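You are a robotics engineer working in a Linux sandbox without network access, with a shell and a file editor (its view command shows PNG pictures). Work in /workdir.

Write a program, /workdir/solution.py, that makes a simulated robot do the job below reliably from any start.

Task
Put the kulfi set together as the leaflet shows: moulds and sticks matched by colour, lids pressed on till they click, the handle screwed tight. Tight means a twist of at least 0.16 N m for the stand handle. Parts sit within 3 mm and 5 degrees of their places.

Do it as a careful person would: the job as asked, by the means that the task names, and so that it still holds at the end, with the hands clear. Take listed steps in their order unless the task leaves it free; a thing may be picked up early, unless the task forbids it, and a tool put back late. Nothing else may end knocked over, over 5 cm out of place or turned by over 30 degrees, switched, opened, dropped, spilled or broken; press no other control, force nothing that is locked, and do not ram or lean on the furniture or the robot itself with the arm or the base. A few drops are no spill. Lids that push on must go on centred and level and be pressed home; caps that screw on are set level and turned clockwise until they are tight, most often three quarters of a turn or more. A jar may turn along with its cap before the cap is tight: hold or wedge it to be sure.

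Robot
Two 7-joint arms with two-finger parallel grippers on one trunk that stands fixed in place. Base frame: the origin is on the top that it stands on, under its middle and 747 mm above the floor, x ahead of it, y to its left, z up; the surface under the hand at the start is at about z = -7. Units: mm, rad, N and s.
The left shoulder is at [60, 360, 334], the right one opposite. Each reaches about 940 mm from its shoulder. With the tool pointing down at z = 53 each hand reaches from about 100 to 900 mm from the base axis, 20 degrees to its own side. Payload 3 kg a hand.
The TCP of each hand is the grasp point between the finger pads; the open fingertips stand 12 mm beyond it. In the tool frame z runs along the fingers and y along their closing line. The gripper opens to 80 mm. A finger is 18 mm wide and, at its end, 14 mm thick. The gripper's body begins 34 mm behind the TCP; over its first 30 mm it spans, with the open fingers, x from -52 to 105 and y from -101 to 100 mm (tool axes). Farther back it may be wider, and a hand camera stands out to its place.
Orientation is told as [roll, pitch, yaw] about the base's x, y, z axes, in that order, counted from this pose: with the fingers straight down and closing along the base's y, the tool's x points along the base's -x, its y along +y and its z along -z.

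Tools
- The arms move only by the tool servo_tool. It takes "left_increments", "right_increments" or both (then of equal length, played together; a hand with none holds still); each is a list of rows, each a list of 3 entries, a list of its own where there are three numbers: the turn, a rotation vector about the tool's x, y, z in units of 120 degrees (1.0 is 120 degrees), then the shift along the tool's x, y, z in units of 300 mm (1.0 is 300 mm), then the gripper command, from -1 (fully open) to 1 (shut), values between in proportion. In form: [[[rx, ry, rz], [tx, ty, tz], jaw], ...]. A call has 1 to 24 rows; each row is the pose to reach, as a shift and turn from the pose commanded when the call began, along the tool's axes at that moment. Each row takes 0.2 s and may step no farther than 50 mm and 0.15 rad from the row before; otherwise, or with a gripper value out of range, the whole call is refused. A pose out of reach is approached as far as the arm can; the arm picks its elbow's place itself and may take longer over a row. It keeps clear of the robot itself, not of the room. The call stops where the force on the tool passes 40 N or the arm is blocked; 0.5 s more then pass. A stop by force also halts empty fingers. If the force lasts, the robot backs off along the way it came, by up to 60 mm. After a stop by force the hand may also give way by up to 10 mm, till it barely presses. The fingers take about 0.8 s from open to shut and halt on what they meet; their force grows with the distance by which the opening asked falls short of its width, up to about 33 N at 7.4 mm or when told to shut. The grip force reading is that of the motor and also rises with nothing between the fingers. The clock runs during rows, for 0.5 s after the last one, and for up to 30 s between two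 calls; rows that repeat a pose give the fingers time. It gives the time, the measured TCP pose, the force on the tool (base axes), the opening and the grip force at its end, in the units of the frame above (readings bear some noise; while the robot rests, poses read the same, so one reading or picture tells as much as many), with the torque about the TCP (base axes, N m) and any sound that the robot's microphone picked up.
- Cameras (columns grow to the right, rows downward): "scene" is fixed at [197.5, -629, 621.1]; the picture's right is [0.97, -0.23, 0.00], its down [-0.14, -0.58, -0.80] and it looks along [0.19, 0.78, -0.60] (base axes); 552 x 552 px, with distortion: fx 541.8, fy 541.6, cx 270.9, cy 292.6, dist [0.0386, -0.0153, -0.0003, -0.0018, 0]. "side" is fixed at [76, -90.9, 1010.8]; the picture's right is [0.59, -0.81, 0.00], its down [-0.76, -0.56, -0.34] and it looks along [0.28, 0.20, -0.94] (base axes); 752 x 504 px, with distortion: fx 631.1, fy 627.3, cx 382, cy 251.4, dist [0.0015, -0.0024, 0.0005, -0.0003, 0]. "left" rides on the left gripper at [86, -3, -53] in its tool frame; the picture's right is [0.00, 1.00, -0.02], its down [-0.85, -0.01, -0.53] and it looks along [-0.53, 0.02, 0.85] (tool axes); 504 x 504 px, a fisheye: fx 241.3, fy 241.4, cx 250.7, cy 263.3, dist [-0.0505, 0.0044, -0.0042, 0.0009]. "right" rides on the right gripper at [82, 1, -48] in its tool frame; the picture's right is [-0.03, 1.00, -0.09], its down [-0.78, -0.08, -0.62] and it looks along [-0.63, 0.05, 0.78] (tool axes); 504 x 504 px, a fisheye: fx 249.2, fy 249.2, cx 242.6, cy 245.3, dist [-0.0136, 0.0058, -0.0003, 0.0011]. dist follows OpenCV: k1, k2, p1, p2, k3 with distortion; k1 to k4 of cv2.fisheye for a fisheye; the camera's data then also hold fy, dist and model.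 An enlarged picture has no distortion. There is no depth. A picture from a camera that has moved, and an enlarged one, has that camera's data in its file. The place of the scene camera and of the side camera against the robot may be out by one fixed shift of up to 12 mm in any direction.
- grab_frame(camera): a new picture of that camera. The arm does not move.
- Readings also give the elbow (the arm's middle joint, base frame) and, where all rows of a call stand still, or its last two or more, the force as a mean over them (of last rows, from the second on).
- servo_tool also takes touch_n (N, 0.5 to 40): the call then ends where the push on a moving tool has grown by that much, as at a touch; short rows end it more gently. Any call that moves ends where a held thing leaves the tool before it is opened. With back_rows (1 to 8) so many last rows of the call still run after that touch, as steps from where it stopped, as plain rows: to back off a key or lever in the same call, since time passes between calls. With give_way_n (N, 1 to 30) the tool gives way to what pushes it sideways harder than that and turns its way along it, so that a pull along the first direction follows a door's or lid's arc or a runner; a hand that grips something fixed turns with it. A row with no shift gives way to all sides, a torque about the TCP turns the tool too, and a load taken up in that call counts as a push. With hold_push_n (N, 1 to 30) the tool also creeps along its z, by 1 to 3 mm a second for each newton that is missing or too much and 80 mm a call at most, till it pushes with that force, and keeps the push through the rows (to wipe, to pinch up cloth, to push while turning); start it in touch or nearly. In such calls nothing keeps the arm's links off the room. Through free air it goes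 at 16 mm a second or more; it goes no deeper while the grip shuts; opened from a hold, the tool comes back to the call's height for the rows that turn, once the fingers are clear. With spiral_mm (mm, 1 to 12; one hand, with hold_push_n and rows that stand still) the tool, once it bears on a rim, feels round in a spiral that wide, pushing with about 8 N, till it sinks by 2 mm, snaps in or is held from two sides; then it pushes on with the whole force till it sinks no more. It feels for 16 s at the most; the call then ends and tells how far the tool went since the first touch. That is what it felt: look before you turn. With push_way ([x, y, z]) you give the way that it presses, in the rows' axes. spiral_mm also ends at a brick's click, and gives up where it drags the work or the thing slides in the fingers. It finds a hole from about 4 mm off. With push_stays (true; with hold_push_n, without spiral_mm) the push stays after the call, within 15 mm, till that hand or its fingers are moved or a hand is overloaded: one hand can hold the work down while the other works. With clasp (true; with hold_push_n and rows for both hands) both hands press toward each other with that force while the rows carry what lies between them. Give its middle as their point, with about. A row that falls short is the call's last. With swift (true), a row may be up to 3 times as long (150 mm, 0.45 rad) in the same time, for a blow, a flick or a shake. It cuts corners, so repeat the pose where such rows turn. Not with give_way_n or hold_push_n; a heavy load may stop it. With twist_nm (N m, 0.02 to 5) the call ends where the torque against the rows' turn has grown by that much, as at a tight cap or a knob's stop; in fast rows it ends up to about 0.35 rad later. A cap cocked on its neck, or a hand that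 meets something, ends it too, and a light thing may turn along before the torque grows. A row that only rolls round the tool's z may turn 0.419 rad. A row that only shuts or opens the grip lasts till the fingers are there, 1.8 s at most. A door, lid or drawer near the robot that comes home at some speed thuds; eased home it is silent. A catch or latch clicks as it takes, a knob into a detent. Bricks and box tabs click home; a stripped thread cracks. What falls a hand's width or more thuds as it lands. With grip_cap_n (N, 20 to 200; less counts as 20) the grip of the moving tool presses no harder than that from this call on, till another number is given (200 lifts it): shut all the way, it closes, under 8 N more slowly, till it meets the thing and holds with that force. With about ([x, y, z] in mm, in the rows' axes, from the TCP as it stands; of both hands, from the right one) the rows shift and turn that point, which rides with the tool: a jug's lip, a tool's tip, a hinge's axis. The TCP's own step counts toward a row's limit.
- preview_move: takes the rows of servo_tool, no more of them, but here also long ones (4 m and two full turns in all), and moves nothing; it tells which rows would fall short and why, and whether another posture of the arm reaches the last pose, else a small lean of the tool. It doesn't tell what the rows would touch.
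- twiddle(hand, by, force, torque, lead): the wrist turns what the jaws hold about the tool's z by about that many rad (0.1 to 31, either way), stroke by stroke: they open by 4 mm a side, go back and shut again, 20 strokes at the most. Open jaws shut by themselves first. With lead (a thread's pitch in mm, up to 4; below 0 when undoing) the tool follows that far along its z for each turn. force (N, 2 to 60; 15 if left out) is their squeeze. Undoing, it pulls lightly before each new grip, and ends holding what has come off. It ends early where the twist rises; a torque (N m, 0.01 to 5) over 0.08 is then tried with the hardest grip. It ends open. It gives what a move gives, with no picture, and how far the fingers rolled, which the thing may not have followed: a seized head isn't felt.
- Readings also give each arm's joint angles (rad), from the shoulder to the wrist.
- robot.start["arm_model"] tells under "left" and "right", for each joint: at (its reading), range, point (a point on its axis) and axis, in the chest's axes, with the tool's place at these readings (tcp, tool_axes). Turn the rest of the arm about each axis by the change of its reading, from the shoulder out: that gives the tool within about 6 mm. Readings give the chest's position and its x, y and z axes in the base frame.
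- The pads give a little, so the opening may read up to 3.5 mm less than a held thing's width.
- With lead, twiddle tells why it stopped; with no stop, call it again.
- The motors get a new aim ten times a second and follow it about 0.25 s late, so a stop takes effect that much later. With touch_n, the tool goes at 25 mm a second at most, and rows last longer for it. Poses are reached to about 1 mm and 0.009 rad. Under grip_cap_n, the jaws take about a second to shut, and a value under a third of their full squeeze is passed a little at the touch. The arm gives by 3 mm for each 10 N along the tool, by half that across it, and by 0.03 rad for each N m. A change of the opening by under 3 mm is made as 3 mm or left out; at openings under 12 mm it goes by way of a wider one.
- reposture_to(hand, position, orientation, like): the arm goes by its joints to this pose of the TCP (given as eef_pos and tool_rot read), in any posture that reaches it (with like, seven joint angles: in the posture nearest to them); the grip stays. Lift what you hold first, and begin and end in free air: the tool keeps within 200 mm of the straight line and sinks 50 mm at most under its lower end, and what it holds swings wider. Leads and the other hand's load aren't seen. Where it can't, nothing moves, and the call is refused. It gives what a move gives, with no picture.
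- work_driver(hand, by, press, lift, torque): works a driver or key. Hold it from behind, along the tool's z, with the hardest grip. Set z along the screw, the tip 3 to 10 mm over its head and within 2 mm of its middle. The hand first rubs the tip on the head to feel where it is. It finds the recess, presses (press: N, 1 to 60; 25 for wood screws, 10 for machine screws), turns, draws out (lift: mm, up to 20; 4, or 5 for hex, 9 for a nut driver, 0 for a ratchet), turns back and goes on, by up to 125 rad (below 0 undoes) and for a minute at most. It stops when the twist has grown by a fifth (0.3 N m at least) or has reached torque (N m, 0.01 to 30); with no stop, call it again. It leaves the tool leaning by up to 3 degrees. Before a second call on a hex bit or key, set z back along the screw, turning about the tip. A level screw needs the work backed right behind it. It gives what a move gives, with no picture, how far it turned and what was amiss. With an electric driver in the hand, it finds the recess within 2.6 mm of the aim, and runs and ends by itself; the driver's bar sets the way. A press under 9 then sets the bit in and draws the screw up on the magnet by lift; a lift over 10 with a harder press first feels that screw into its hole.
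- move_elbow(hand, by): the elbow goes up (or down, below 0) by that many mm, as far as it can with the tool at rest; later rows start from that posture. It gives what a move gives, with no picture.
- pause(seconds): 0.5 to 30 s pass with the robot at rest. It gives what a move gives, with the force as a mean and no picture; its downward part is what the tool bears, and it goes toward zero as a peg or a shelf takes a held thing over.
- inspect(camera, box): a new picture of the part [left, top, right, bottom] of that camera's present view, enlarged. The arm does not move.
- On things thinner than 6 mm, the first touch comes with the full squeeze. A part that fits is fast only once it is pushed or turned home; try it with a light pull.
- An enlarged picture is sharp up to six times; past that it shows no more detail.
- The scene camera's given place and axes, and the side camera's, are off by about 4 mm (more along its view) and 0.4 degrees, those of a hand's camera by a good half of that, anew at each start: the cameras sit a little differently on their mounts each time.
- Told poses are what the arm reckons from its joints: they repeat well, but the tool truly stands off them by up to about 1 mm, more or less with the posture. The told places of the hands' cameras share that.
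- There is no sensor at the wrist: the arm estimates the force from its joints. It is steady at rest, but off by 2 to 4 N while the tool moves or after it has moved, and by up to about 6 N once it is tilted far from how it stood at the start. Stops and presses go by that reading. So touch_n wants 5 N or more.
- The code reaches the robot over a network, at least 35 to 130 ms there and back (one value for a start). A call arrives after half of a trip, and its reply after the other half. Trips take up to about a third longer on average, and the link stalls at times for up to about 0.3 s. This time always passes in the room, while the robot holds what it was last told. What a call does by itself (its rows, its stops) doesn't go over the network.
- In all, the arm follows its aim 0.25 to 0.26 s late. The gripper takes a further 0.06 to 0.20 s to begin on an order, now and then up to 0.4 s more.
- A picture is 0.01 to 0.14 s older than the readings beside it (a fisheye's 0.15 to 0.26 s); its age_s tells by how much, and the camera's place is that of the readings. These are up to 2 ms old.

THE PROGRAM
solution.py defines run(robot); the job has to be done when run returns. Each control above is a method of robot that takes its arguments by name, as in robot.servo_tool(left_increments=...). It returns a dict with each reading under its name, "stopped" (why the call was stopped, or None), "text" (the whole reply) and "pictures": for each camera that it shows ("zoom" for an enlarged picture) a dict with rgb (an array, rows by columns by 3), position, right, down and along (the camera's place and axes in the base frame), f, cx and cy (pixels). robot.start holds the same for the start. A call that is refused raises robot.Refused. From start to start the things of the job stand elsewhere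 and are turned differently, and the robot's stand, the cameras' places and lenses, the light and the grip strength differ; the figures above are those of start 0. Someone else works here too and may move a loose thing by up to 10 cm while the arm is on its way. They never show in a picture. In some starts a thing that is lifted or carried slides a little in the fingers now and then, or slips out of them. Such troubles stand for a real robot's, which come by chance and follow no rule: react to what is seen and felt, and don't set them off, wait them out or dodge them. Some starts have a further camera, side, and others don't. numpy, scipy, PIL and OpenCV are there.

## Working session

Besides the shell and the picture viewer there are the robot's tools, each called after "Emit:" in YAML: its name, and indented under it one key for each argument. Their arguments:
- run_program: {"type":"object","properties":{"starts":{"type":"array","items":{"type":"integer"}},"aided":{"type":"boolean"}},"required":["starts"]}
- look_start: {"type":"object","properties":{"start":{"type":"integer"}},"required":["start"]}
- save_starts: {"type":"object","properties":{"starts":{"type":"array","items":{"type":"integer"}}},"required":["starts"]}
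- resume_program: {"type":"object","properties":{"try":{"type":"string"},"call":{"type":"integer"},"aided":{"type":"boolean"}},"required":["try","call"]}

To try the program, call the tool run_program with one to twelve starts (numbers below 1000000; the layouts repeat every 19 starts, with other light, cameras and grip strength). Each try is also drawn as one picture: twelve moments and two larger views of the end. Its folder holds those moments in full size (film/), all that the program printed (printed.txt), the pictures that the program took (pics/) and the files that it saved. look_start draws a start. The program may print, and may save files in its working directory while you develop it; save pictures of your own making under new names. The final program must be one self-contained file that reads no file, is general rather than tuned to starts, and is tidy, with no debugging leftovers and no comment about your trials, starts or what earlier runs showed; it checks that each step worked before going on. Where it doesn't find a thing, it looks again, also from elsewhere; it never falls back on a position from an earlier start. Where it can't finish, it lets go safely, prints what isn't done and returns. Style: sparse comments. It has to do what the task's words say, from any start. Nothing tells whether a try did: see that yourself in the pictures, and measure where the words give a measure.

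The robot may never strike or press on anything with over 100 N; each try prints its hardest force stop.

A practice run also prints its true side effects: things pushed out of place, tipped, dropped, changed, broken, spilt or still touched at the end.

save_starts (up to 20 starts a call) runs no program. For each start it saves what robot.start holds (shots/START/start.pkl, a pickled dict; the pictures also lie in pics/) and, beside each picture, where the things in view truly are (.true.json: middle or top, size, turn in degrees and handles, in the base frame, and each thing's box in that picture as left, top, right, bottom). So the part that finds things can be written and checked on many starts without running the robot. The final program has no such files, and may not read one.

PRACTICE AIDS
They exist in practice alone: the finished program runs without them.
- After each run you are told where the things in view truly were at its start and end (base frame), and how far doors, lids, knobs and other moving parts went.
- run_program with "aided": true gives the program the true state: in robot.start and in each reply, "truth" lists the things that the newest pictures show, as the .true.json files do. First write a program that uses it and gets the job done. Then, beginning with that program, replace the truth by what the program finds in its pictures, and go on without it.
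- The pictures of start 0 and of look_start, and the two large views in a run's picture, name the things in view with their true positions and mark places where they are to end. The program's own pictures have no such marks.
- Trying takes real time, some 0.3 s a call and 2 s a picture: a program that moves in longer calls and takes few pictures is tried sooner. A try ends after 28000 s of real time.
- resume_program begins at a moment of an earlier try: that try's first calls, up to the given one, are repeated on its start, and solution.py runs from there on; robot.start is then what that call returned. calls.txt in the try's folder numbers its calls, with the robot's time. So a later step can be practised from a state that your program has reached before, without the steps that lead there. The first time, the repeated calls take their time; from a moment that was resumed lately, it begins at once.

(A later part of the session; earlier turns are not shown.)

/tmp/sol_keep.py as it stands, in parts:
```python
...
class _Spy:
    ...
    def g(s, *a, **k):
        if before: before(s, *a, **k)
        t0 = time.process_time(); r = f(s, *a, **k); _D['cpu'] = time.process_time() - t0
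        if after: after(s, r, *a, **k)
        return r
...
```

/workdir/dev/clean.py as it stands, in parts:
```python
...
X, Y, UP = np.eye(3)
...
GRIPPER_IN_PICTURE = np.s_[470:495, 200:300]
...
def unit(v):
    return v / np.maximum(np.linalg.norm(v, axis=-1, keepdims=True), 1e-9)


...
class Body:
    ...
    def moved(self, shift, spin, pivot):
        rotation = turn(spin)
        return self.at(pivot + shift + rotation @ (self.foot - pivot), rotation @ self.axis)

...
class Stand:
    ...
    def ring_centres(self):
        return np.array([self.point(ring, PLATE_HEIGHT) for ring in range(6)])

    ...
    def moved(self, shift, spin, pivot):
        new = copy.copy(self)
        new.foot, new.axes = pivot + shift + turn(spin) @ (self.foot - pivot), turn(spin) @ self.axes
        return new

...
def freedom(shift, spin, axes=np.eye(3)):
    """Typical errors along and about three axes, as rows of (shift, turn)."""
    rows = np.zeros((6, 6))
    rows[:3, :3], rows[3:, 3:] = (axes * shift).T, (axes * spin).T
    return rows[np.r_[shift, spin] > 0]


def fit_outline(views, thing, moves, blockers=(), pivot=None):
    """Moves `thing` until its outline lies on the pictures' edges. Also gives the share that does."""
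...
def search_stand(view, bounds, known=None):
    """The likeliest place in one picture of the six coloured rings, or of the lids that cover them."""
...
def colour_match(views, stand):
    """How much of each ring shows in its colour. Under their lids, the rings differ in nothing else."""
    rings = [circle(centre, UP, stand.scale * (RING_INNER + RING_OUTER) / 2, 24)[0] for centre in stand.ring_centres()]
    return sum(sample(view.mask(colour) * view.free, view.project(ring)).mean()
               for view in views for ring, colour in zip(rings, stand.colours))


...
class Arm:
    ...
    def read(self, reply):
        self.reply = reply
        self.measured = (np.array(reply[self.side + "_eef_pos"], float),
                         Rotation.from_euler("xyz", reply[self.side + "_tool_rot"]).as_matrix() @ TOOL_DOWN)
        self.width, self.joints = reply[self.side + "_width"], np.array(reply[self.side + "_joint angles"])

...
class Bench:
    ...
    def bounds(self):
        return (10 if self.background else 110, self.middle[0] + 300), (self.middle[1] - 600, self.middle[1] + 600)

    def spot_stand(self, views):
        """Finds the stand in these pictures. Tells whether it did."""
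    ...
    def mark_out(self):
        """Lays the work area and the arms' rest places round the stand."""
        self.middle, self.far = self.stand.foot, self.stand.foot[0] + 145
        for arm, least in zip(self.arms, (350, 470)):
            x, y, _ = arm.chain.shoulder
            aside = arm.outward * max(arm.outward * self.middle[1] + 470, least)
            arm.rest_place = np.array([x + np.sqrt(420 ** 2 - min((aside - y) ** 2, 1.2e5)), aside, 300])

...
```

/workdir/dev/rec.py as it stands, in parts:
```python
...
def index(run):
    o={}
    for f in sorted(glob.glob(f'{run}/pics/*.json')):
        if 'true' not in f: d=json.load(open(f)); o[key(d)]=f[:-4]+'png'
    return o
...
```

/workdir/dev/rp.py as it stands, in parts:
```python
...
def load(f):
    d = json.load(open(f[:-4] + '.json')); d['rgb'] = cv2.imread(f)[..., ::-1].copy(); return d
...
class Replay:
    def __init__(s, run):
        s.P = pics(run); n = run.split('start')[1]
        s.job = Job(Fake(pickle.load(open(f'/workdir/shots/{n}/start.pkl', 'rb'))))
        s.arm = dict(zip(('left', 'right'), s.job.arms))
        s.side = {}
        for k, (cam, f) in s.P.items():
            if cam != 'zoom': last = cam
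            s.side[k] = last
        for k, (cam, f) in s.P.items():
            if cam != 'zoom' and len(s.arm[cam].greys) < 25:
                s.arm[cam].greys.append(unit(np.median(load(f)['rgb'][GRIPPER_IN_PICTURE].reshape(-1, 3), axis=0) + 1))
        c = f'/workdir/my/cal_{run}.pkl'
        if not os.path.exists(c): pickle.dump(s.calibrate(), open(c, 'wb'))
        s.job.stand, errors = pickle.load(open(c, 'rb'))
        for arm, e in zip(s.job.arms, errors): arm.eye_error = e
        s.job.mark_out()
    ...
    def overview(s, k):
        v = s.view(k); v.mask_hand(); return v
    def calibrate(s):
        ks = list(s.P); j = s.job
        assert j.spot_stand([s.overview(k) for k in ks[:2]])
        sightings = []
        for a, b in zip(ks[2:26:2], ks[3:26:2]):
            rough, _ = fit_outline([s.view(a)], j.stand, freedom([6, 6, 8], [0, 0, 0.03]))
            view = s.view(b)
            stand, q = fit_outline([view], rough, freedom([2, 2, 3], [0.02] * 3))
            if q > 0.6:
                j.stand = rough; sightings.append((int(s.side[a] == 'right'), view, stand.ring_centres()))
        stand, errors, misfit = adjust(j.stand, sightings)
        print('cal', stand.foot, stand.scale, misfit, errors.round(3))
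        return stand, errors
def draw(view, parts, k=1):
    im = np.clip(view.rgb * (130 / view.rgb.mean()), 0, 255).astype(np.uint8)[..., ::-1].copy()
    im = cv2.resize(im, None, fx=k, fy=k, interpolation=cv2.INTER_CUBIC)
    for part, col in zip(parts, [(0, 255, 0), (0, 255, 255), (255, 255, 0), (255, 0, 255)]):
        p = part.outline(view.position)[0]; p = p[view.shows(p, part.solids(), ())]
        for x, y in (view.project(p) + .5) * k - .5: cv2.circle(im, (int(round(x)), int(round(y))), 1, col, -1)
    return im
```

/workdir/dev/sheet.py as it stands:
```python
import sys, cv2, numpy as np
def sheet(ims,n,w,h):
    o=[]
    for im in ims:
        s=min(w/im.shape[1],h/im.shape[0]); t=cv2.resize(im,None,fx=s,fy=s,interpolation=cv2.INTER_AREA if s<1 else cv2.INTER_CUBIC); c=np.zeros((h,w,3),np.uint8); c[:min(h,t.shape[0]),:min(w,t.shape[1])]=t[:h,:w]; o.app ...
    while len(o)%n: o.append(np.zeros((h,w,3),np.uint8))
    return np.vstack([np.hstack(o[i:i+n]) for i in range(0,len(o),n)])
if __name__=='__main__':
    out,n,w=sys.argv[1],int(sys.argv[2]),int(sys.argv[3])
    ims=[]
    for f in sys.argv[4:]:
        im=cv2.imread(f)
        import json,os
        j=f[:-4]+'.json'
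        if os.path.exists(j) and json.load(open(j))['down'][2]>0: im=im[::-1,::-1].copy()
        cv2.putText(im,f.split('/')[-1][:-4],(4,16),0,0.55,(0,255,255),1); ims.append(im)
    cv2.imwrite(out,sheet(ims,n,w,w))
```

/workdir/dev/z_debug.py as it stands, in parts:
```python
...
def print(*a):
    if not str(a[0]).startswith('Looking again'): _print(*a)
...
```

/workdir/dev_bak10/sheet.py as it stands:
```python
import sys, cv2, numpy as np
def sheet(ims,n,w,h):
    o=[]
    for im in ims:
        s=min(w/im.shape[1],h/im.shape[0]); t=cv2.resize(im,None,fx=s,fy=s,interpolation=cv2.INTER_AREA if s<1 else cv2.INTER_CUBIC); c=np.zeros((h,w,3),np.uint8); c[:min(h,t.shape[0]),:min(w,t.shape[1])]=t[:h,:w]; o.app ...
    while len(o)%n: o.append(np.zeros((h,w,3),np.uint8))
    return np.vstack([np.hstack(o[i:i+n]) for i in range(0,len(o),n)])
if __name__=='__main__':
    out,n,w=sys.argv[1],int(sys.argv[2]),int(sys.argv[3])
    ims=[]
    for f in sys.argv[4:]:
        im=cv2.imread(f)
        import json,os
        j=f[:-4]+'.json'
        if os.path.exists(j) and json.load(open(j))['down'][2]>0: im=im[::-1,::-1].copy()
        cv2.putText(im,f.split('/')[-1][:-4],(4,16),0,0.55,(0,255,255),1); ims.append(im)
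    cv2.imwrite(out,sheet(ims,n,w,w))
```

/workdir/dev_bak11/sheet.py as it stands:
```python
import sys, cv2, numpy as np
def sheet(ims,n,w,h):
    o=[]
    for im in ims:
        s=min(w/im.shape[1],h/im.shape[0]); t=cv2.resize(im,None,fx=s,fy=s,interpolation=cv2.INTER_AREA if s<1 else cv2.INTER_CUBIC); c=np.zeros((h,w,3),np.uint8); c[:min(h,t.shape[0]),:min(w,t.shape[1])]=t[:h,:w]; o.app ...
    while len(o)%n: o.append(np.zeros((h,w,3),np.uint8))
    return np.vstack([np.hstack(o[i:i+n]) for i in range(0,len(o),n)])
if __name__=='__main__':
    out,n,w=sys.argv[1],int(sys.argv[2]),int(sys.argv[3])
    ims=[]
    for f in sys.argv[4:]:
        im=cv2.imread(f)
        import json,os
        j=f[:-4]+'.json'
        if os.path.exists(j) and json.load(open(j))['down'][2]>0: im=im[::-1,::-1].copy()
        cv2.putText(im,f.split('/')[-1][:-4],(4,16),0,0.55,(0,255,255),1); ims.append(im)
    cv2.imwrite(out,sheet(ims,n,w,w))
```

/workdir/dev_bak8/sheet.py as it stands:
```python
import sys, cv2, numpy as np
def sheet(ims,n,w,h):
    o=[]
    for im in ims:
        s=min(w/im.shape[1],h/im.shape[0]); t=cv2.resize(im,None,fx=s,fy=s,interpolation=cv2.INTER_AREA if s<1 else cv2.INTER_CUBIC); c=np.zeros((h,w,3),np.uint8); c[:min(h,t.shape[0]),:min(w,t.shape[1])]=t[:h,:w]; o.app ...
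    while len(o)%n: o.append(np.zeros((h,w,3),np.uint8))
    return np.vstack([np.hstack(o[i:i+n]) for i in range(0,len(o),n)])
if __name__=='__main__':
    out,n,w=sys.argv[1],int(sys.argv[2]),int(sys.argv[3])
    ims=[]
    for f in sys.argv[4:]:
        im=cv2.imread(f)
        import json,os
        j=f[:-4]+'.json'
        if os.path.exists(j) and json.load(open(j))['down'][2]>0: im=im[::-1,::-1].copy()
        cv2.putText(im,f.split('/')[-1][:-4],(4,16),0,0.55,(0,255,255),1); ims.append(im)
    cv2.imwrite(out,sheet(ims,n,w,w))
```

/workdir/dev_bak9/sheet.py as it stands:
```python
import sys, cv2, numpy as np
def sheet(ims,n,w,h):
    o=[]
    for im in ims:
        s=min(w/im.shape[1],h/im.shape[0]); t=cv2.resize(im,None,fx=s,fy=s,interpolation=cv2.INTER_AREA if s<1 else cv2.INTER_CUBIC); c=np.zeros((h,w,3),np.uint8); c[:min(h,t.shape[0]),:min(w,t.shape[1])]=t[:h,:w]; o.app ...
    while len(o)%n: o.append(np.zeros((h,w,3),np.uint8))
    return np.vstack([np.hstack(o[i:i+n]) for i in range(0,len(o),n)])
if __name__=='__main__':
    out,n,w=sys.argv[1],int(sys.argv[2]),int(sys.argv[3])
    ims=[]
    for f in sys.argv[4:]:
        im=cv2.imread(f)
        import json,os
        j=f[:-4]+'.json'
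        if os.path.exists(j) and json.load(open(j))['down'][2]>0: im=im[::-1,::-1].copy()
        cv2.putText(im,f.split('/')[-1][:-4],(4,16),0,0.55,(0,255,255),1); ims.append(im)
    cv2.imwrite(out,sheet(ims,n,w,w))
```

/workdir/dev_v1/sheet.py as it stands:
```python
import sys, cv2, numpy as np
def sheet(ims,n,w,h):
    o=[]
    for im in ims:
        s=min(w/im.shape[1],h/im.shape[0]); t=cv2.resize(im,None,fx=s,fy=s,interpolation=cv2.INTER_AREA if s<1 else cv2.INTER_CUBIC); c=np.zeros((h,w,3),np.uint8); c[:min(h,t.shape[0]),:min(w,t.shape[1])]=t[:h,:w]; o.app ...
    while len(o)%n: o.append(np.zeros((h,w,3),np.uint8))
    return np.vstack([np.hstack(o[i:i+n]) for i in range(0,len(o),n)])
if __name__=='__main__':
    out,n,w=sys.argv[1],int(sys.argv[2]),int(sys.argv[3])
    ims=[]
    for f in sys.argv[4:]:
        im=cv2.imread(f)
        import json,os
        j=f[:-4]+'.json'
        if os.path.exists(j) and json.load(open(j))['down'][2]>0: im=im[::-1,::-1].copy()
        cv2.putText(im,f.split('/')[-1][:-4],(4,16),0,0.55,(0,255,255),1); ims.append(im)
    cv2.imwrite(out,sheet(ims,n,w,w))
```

View /workdir/my/a.png

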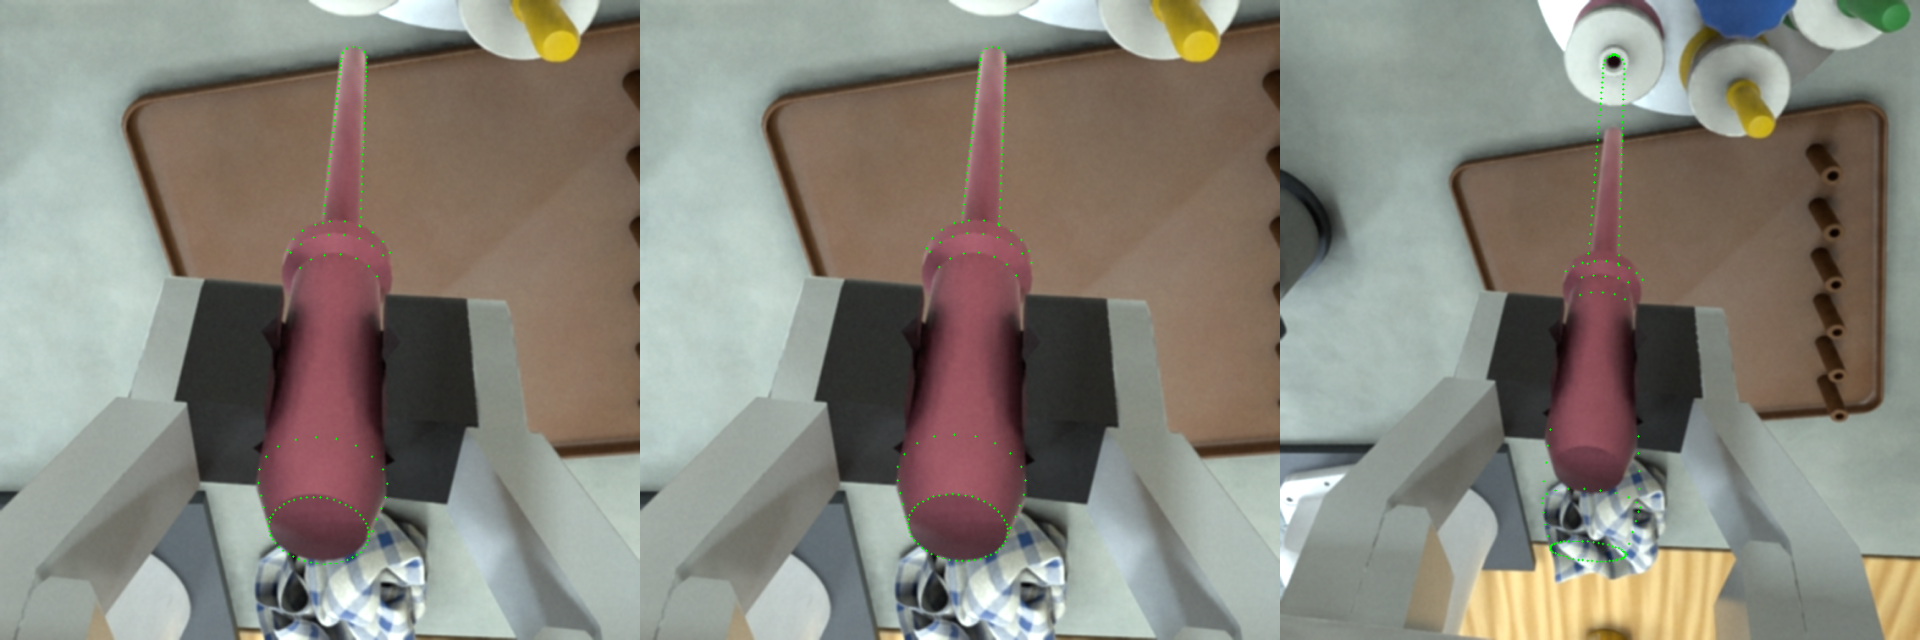

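```bash
cd /workdir && cat > dev/sh.sh <<'E'
#!/bin/bash
# sh.sh run cols width n1 n2 ... -> my/a.png
r=$1; c=$2; w=$3; shift 3; f=""
for n in "$@"; do f="$f $(ls /workdir/runs/$r/pics/$(printf %03d $n)_*.png)"; done
python /workdir/dev/sheet.py /workdir/my/a.png $c $w $f
E
chmod +x dev/sh.sh; dev/sh.sh 036_start1012 5 300 779 786 787 793 799 838 845 914 922 1001 1009 1081 1088 1148 1156 1230 1237 1307 1333 1347
```

```text
(no output)
```

View /workdir/my/a.png

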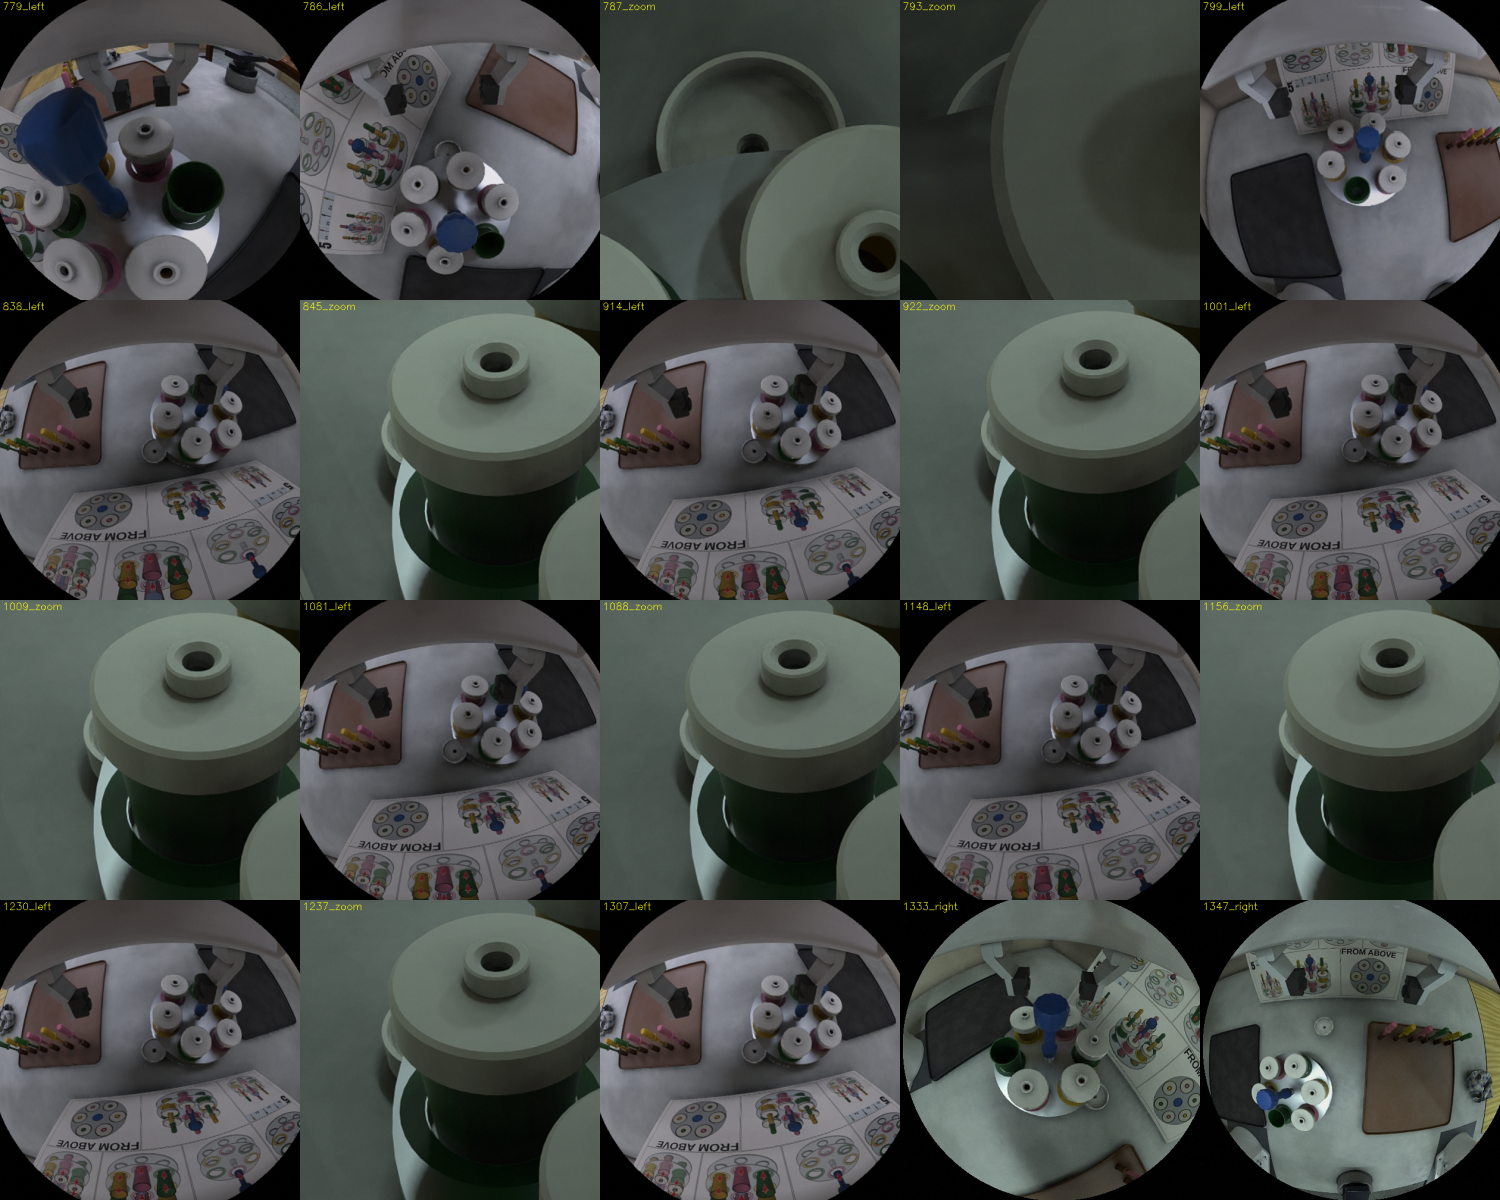

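```bash
cd /workdir; dev/sh.sh 036_start1012 3 560 1287 1365 1370 1375 1357 1308; cat dev/rs.py; sed -n 1,127p dev/z_debug.py
```

```text
# rs.py 021_134:k [stopkind] : embed the state at survey k into the debug solution.py (for resume_program);  rs.py - stopkind
from t8 import *
import base64,re
s=open('solution.py').read()
if sys.argv[1]!='-':
    J=state(sys.argv[1]); run='runs/'+sys.argv[1].split(':')[0].replace('_','_start')
    l=[x for x in open(run+'/log.txt') if 'CALIB' in x][-1]; eyes=[np.array(e.split(),float)*[1,1,1,.001,.001,.001] for e in re.findall(r'\[([^\]]*)\]',l)[-2:]]
    B=lambda o:('B',o.kind,o.colour,o.scale,o.foot,o.axis); o=J.stand
    st=dict(stand=('S',o.foot,o.axes,o.scale,o.colours,set(o.fitted)),loose=list(map(B,J.loose)),sockets=list(map(B,J.sockets)),middle=J.middle,far=J.far,eyes=eyes)
    s=s.replace('_STATE = None','_STATE = %r'%base64.b64encode(pickle.dumps(st)))
if len(sys.argv)>2: s=s.replace('_STOP = None','_STOP = %r'%sys.argv[2])
open('solution.py','w').write(s)


# ---------------------------------------------------------------- debug wrappers (never in the final file)
import pickle, time, traceback
np.set_printoptions(suppress=True, precision=1, linewidth=200)
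_D = dict(n=0, t=0.0, log=[], rec=[], job=None, truth=None)
def _log(*a): _D['log'].append(f"[{_D['n']} {_D['t']:.0f}s] " + ' '.join(str(x) for x in a))
def _plain(o):
    if isinstance(o, Body): return ('B', o.kind, o.colour, o.scale, o.foot, o.axis)
    if isinstance(o, Stand): return ('S', o.foot, o.axes, o.scale, o.colours, set(o.fitted))
    if isinstance(o, View): return ('V', o._n, o._pic, o.position, o.axes, o.tool, o.opening, o._grey)
    if isinstance(o, (list, tuple)): return [_plain(x) for x in o]
    return o
class _Spy:
    def __init__(s, r): s._r = r; s.start = r.start; s.Refused = r.Refused
    def __getattr__(s, name):
        f = getattr(s._r, name)
        def call(**kw):
            if _D.get('drop') and name == 'servo_tool': _drop(kw)
            r = f(**kw); _D['n'] += 1; _D['t'] = r.get('time', _D['t'])
            if r.get('truth'): _D['truth'] = r['truth']
            heard = [l for l in r['text'].split('\n') if 'heard' in l or 'rolled' in l or 'out of reach' in l]
            if 'out of reach' in r['text'] or name == 'reposture_to': heard += [r[k + '_joint angles'] for k in ('left', 'right')] + [r[k + '_eef_pos'] for k in ('left', 'right')]
            st = r.get('stopped')
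            st = st and 'as much as was asked' not in st and st.split('; the commanded')[0]
            if heard or st: _log('  !!', name, st or '', heard)
            return r
        return call
_RNG = np.random.default_rng()
def _drop(kw):
    arm, left = _D['drop']; rows = kw.get(arm.side + '_increments')
    if rows is None: return
    if not arm.held: _D['drop'] = None
    elif left < len(rows):
        for row in rows[left:]: row[2] = 1 - (arm.width + 6) / 40
        _D['drop'] = None; _log('DROP', arm.held, arm.place)
    else: _D['drop'] = arm, left - len(rows)
_vi = View.__init__
def _view_init(s, picture, position, axes, tool, opening, grey):
    _vi(s, picture, position, axes, tool, opening, grey); s._n = _D['n']; s._grey = grey
    s._pic = {k: v for k, v in picture.items() if k != 'rgb'}
View.__init__ = _view_init
def _true(b):
    T = [t for t in _D['truth'] or [] if t['name'].endswith(b.kind if isinstance(b, Body) else 'stand')]
    if not T: return ''
    t = min(T, key=lambda t: np.linalg.norm(np.array(t['centre']) - b.centre)); d = b.centre - t['centre']
    return f" err{d if isinstance(b, Body) else d[:2]} tt{t['tilt']}" if np.linalg.norm(d[:2]) < 20 else ''
_fit = fit_outline
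def fit_outline(view, thing, moves, blockers=(), pivot=None):
    out, q = _fit(view, thing, moves, blockers, pivot)
    who = [f.name for f in traceback.extract_stack()[:-1] if f.name[0] != '<' and f.name != 'fit_held'][-1]
    if who in ('refined', 'search_held'): return out, q
    view = view[0]
    q0 = q
    if who == 'locate_held': q = view.agreement(out)
    _D['rec'].append(('fit', who, _plain([view, thing, moves, blockers, pivot, out, q]), _D['truth']))
    ex = f"tilt{np.degrees(np.linalg.norm(swing(thing.axis, out.axis))):.1f}/{np.degrees(np.arccos(min(1,out.axis[2]))):.1f}" if isinstance(out, Body) else f"yaw{np.degrees(out.yaw - thing.yaw):.1f}"
    if who != 'calibrate' and who != 'spot_stand': _log('  fit', who, thing if isinstance(thing, Body) else 'stand', f"q{q:.2f} d{out.centre - thing.centre} {ex}{_true(out)}")
    return out, q0
def _wrap(cls, name, before=None, after=None):
    f = getattr(cls, name)
    def g(s, *a, **k):
        if before: before(s, *a, **k)
        t0 = time.process_time(); r = f(s, *a, **k); _D['cpu'] = time.process_time() - t0
        if after: after(s, r, *a, **k)
        return r
    setattr(cls, name, g)
_wrap(Arm, 'feel', after=lambda s, r, place, force=8, gentle=0: (r or gentle) and _log('  feel', force, 'touch' if r else 'free', 'left over', s.measured[0] - place, 'F', np.array(s.reply[s.side + '_contact_force'])))
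_wrap(Arm, 'set_jaws', after=lambda s, r, o: o == 0 and _log('  width', s.width, 'q', np.round(s.joints, 2).tolist()))
_wrap(Job, 'choose', after=lambda s, p, kind: _log('PLAN' + ' REMOVE' * isinstance(p, Removal) + ' RELOCATE' * isinstance(p, Relocation) + ' DRAG' * isinstance(p, Drag), p.part, p.part.foot, f'az{p.part.axis[2]:.2f}', p.arm.side, f"SHOVE{p.stroke}" if isinstance(p, (Shove, Drag, Relocation)) else f"lean{np.degrees(p.grip.lean):.0f} w{p.grip.width:.1f}", f"cost{p.cost:.1f}/{p.start.cost:.1f} cpu{_D['cpu']:.0f}"))
_wrap(Job, 'fit_in', before=lambda s, arm, ring: _log(' SEAT', arm.held, ring, 'q', np.round(arm.joints, 2).tolist()))
_wrap(Job, 'set_down', before=lambda s, arm, spot: _log(' STAGE', arm.held, spot.foot, 'q', np.round(arm.joints, 2).tolist()))
_wrap(Job, 'calibrate', after=lambda s, r: _log('CALIB', s.stand.foot, f"dia{178 * s.stand.scale:.1f} yaw{np.degrees(s.stand.yaw):.1f}", *[np.r_[a.eye_error[:3], 1000 * a.eye_error[3:]] for a in s.arms]))
def _surveyed(s, r):
    _D['rec'].append(('survey', '', _plain([s.views, s.stand, s.loose, dict(s.wanted()), s.middle]), _D['truth']))
    _log('SURVEY', len(s.views), 'views', len(s.loose), 'of', sum(s.wanted().values()), f"cpu{_D['cpu']:.0f} stand", s.stand.foot, '|', ' '.join(f"{p.colour[0]}{p.kind[0]}{'~' if p in s.unsure else ''}{p.centre[0]:.0f},{p.centre[1]:.0f}" for p in s.loose))
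_wrap(Job, 'survey', after=_surveyed)
_wrap(Job, 'book', after=lambda s, r, p: _log('  BOOK', p, 'loose' if p in s.loose else 'home', p.foot - s.stand.seat(p.kind, s.stand.ring_at(p)).foot, f'tilt{np.degrees(p.tilt):.1f}', _true(p)))
def _refined(s, r, o):
    _D['rec'].append(('refined', '', _plain([s.views, s.model, s.blockers, o, r]), _D['truth']))
    _log('  refined', s.model, len(s.views), *[f'{b[0]:.2f}({a[0]:.2f}){b[1].centre.round()}t{np.degrees(b[1].tilt):.0f}' for a, b in sorted(zip(o, r), key=lambda x: -x[1][0])[:3]])
_wrap(PartSearch, 'refined', after=_refined)
def _fetched(s, r, plan):
    k = plan.part.kind
    if plan.arm.held and plan.part.upright and _D.get('n' + k, 0) < _DROP.get('most', 3) and _RNG.random() < _DROP.get(k, 0):
        _D['n' + k] = _D.get('n' + k, 0) + 1 + 2 * (k == 'handle'); _D['drop'] = plan.arm, int(_RNG.integers(*_DROP.get('rows', (0, 32))))
_wrap(Job, 'fetch', after=_fetched)
_DROP = dict(_ODDS)
_adj = adjust
def adjust(stand, sightings):
    _D['rec'].append(('adjust', '', _plain([stand, sightings]), _D['truth'])); return _adj(stand, sightings)
def _trouble_init(s, m): Exception.__init__(s, m); _log('TROUBLE', m)
Trouble.__init__ = _trouble_init
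Job.MOST_TROUBLES = _MOST
_run = run
_STATE = None
_STOP = None
if _STOP: ORDER = ORDER; _choose = Job.choose
def _stop_choose(s, kind):
    if kind == _STOP: raise KeyboardInterrupt
    return _choose(s, kind)
if _STOP: Job.choose = _stop_choose
def _unplain(o):
    if o[0] == 'B': return Body(*o[1:])
    s = Stand(o[1], 0, o[3], o[4]); s.axes = o[2]; s.fitted = o[5]; return s
if _STATE:
    def _run(robot):
        import base64
        st = pickle.loads(base64.b64decode(_STATE)); J = Job(robot)
        J.stand = _unplain(st['stand']); J.loose = [_unplain(b) for b in st['loose']]; J.sockets = [_unplain(b) for b in st['sockets']]
        J.mark_out(); J.middle, J.far, J.views, J.secured = st['middle'], st['far'], [None], set(J.stand.fitted)
        for a, e in zip(J.arms, st['eyes']): a.eye_error = e
        J.find_stand = J.mark_out = J.calibrate = lambda: None
        J.run()
_print = print
def print(*a):
    if not str(a[0]).startswith('Looking again'): _print(*a)
def run(robot):
    robot = _Spy(robot)
    if len(robot.start.get('pictures', ())) < 3:
        robot.start = {**robot.start, **robot.pause(seconds=1), 'pictures': {k: robot.grab_frame(camera=k)['pictures'][k] for k in ('left', 'right')}}
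    try: _run(robot)
    except KeyboardInterrupt: print('stopped early as asked')
    except Exception: _log(traceback.format_exc()); print(traceback.format_exc()[-700:])
    finally:
        open('log.txt', 'w').write('\n'.join(_D['log']) + '\n'); pickle.dump(_D['rec'], open('rec.pkl', 'wb'))
        print('calls', _D['n'], 'time', _D['t'])
```

View /workdir/my/a.png

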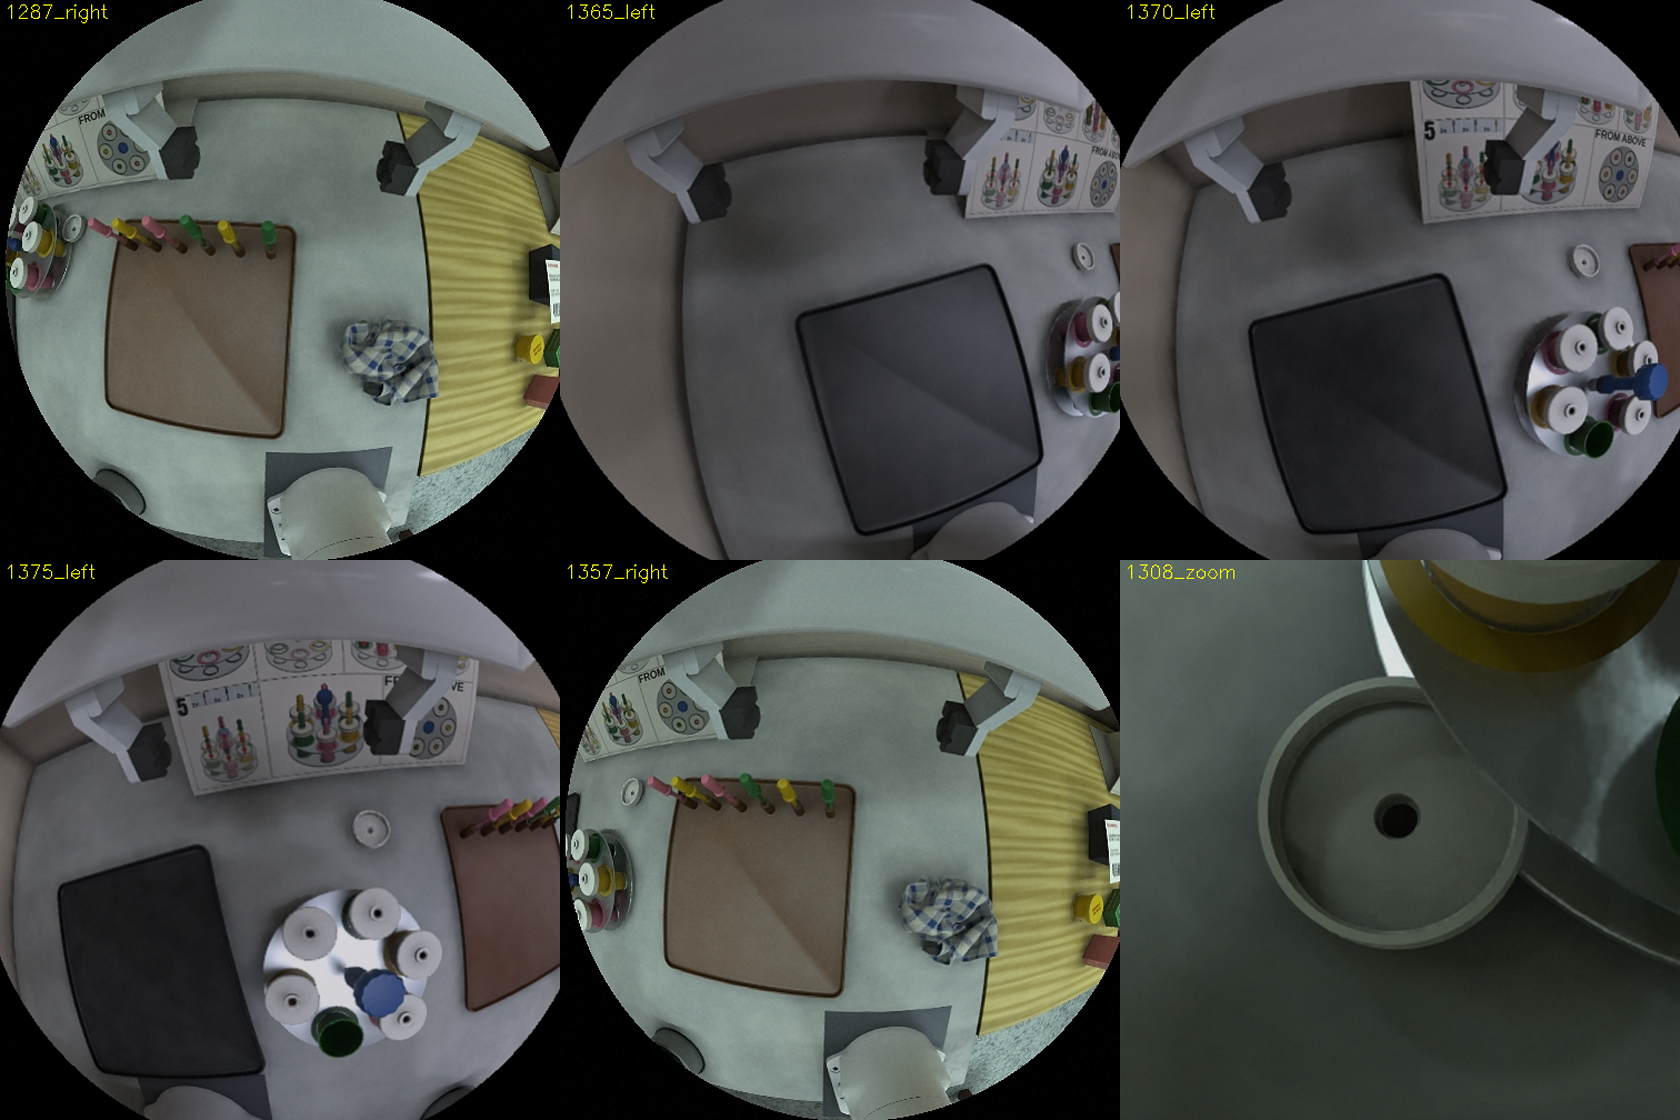

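```bash
cd /workdir && ls runs/036_start1012/pics/*.png | sed 's/.*\///;s/.png//' | sort -n | head -48 | sed 's/_left/L/;s/_right/R/;s/_zoom/z/' | tr '\n' ' '; sed -i 's/def __init__(s, run):/def __init__(s, run, skip=0):\n        s.skip = skip/; s/ks = list(s.P); j = s.job/ks = list(s.P)[s.skip:]; j = s.job/' dev/rp.py; cat > dev/r2.py <<'E'
from rp import *
from sheet import sheet
np.set_printoptions(precision=2, suppress=True)
R = Replay('036_start1012', 14); J=R.job; S=J.stand
print(S.foot, S.yaw, S.colours, S.ring_centres())
bare=int(S.ring_centres()[:,0].argmin())
S.fitted |= {('handle',None)} | {('mould',r) for r in range(6)} | {('lid',r) for r in range(6) if r!=bare}
ims=[]
for k in (1347,1352,1365,1370,1375,1380,1385,1390,1395,1403,1409,1414,1419):
    v=R.overview(k); g=search_stand(v,J.bounds(),S); f,q=fit_outline([v],g,freedom([3,3,0],[0,0,.04]))
    print(k,g.foot,np.degrees(g.yaw-S.yaw).round(),f.foot,np.degrees(f.yaw-S.yaw).round(),round(q,2))
    if k in(1347,1370,1375): ims.append(draw(v,[f],1.3))
cv2.imwrite('../my/a.png',sheet(ims,3,640,640))
E
cd dev; python r2.py
```

```text
000L 000R 000_scene 000_side 006L 011R 023L 024z 030L 031z 037L 038z 045L 046z 054L 055z 061L 062z 068L 074R 087L 088z 094L 095z 101L 102z 108L 109z 115L 116z 122L 123z 135R 136z 142R 143z 148R 149z 155R 156z 163R 164z 170R 171z 176R 182R 187R 196L cal [420.39 185.68   0.54] 0.9876725921509466 1.4159624687654635 [[ 1.72 -1.67  0.08 -0.   -0.    0.  ]
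 [ 1.05  3.54  0.36 -0.01  0.   -0.  ]]
[420.39 185.68   0.54] 0.7213485951822924 ['pink', 'yellow', 'green', 'pink', 'yellow', 'green'] [[466.   225.79  50.42]
 [408.46 245.24  50.42]
 [362.84 205.12  50.42]
 [374.78 145.57  50.42]
 [432.32 126.12  50.42]
 [477.94 166.24  50.42]]
1347 [292.5  153.18   0.54] -4.0 [294.38 153.11   0.54] -2.0 0.82
1352 [295.   148.18   0.54] 0.0 [294.88 151.76   0.54] -1.0 0.88
1365 [295.   153.18   0.54] 0.0 [294.41 155.23   0.54] -1.0 0.89
1370 [295.   155.68   0.54] 0.0 [294.44 154.06   0.54] -1.0 0.83
1375 [290.   153.18   0.54] 0.0 [294.   153.71   0.54] -1.0 0.79
1380 [295.   153.18   0.54] 0.0 [294.43 153.93   0.54] -2.0 0.84
1385 [297.5  153.18   0.54] 0.0 [295.07 154.11   0.54] -1.0 0.82
1390 [295.   150.68   0.54] 0.0 [294.75 154.19   0.54] -1.0 0.88
1395 [305.   325.68   0.54] -40.0 [306.88 328.89   0.54] -42.0 0.31
1403 [407.5  155.68   0.54] 44.0 [410.25 154.29   0.54] 45.0 0.48
1409 [292.5  150.68   0.54] 0.0 [295.81 151.72   0.54] -2.0 0.9
1414 [295.   150.68   0.54] 0.0 [295.52 152.76   0.54] -2.0 0.85
1419 [295.   155.68   0.54] 0.0 [294.75 153.71   0.54] -2.0 0.84
```

View /workdir/my/a.png

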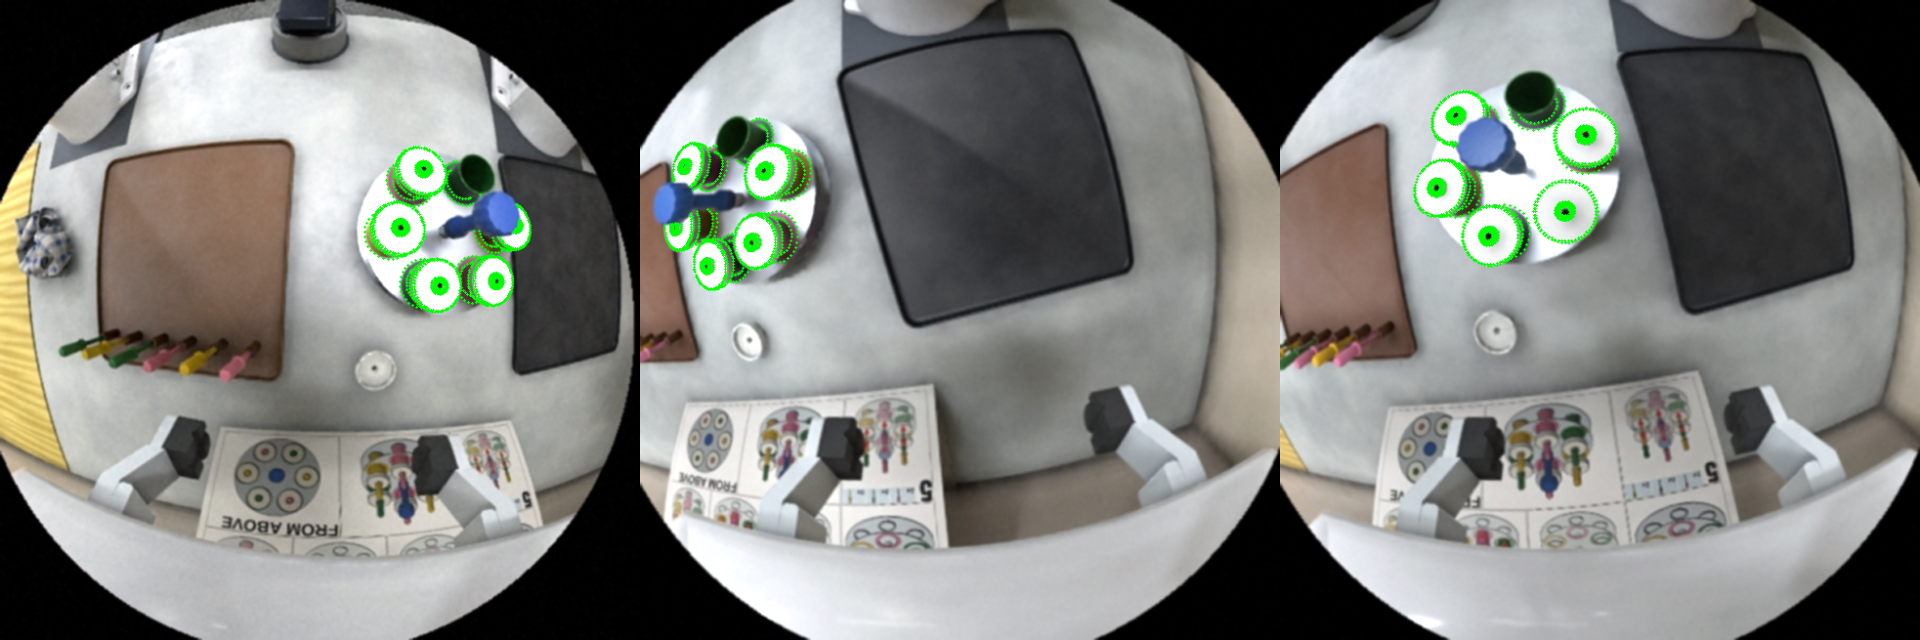

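```bash
cd /workdir; cat > dev/r2.py <<'E'
from rp import *
from sheet import sheet
np.set_printoptions(precision=2, suppress=True)
R = Replay('036_start1012', 14); J=R.job; S=J.stand
for a in J.arms: a.greys=[]
for k,(cam,f) in R.P.items():
    if cam!='zoom' and k<1400: R.arm[cam].greys.append(unit(np.median(load(f)['rgb'][GRIPPER_IN_PICTURE].reshape(-1, 3), axis=0) + 1))
for a in J.arms: print(np.median(a.greys[:25],0),np.median(a.greys,0))
J.stand=None; J.spot_stand([R.overview(k) for k in (6,11)]); J.mark_out(); print('first',J.middle); J.stand=S; J.middle=np.r_[J.middle[:2],S.foot[2]]
J.background=[1]
bare=int(S.ring_centres()[:,0].argmin())
S.fitted |= {('handle',None)} | {('mould',r) for r in range(6)} | {('lid',r) for r in range(6) if r!=bare}
for ks in ((799,804,809,817,822,827),(880,885,890,898,903,908),(963,968,973,981,986,991),(1047,1052,1057,1065,1070,1075),(1114,1119,1124,1132,1137,1142),(1187,1192,1197,1210,1215,1220),(1269,1274,1279,1287,1292,1297),(1347,1352,1357,1365,1370,1375)):
    V=[R.overview(k) for k in ks]
    print(ks[0],J.spot_stand(V),J.stand.foot,np.degrees(J.stand.yaw-S.yaw).round(),[round(float(colour_match(V,J.stand.moved(0,UP*s*np.pi/3,J.stand.foot))),1) for s in(-1,0,1)])
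E
cd dev; python r2.py; diff <(sed -n '/def spot_stand/,/def find_stand/p' ../runs/036_start1012/solution.py) <(sed -n '/def spot_stand/,/def find_stand/p' clean.py); python - <<'E'
import json; print([t for t in json.load(open('/workdir/shots/1012/pics/000_side.true.json')) if 'stand' in str(t)][:1] if isinstance(json.load(open('/workdir/shots/1012/pics/000_side.true.json')),list) else str(json.load(open('/workdir/shots/1012/pics/000_side.true.json')))[:400])
E
```

```text
[0.57 0.57 0.59] [0.57 0.57 0.6 ]
[0.55 0.6  0.58] [0.54 0.6  0.58]
first [343.42 120.75  -4.72]
799 True [418.72 180.47   0.54] -1.0 [0.0, 17.4, 0.5]
880 True [418.23 180.43   0.54] -1.0 [0.0, 17.2, 0.5]
963 True [418.84 180.46   0.54] -1.0 [0.0, 17.3, 0.5]
1047 True [418.73 180.85   0.54] -1.0 [0.0, 17.6, 0.5]
1114 True [418.61 180.71   0.54] -1.0 [0.0, 17.6, 0.5]
1187 True [418.77 180.03   0.54] -1.0 [0.0, 17.1, 0.5]
1269 True [418.77 180.55   0.54] -2.0 [0.0, 17.7, 0.5]
1347 False [418.77 180.55   0.54] -2.0 [0.7, 0.0, 0.7]
{'time_s': 0.0, 'things': [{'name': 'kulfi stand', 'centre': [344.0, 122.0, 41.0], 'size': [175.0, 175.0, 83.0], 'yaw': -79.0, 'tilt': 0, 'foot_top_z': [-1.0, 82.0], 'box': [313, 239, 425, 321]}, {'name': 'yellow kulfi mould', 'centre': [200.0, 494.0, 44.0], 'size': [42.0, 42.0, 81.0], 'yaw': -131.0, 'tilt': 0, 'foot_top_z': [4.0, 85.0], 'box': [239, 169, 261, 213]}, {'name': 'yellow kulfi stick',
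```

```bash
cd /workdir/dev && python - <<'E'
s=open('r2.py').read()
s=s[:s.index('for ks in ((799')]+'''
J.spot_stand([R.overview(k) for k in (1269,1274,1279,1287,1292,1297)])
print(J.stand.colours, sorted(J.stand.fitted,key=str)==sorted(S.fitted,key=str), J.stand.fitted is S.fitted)
for k in (1347,1365,1370,1375):
  for T in (S,J.stand):
    v=R.overview(k); g=search_stand(v,J.bounds(),T); f,q=fit_outline([v],g,freedom([3,3,0],[0,0,.04]))
    print(k,g.foot,np.degrees(g.yaw-S.yaw).round(),f.foot,round(q,2),f.colours)
'''
open('r3.py','w').write(s)
E
python r3.py
```

```text
[0.57 0.57 0.59] [0.57 0.57 0.6 ]
[0.55 0.6  0.58] [0.54 0.6  0.58]
first [343.42 120.75  -4.72]
['pink', 'yellow', 'green', 'pink', 'yellow', 'green'] True True
1347 [292.5  153.25   0.54] -4.0 [294.39 153.1    0.54] 0.82 ['white', 'white', 'green', 'white', 'white', 'white']
1347 [292.5  153.25   0.54] -2.0 [294.38 153.1    0.54] 0.83 ['white', 'white', 'green', 'white', 'white', 'white']
1365 [295.   153.25   0.54] 0.0 [294.41 155.25   0.54] 0.89 ['white', 'white', 'green', 'white', 'white', 'white']
1365 [295.   153.25   0.54] 2.0 [294.6  155.16   0.54] 0.89 ['white', 'white', 'green', 'white', 'white', 'white']
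1370 [295.   155.75   0.54] 0.0 [294.45 154.06   0.54] 0.84 ['white', 'white', 'green', 'white', 'white', 'white']
1370 [292.5  155.75   0.54] -2.0 [294.43 154.06   0.54] 0.84 ['white', 'white', 'green', 'white', 'white', 'white']
1375 [290.   153.25   0.54] 0.0 [294.   153.71   0.54] 0.79 ['white', 'white', 'green', 'white', 'white', 'white']
1375 [287.5  153.25   0.54] -2.0 [293.99 153.71   0.54] 0.79 ['white', 'white', 'green', 'white', 'white', 'white']
```

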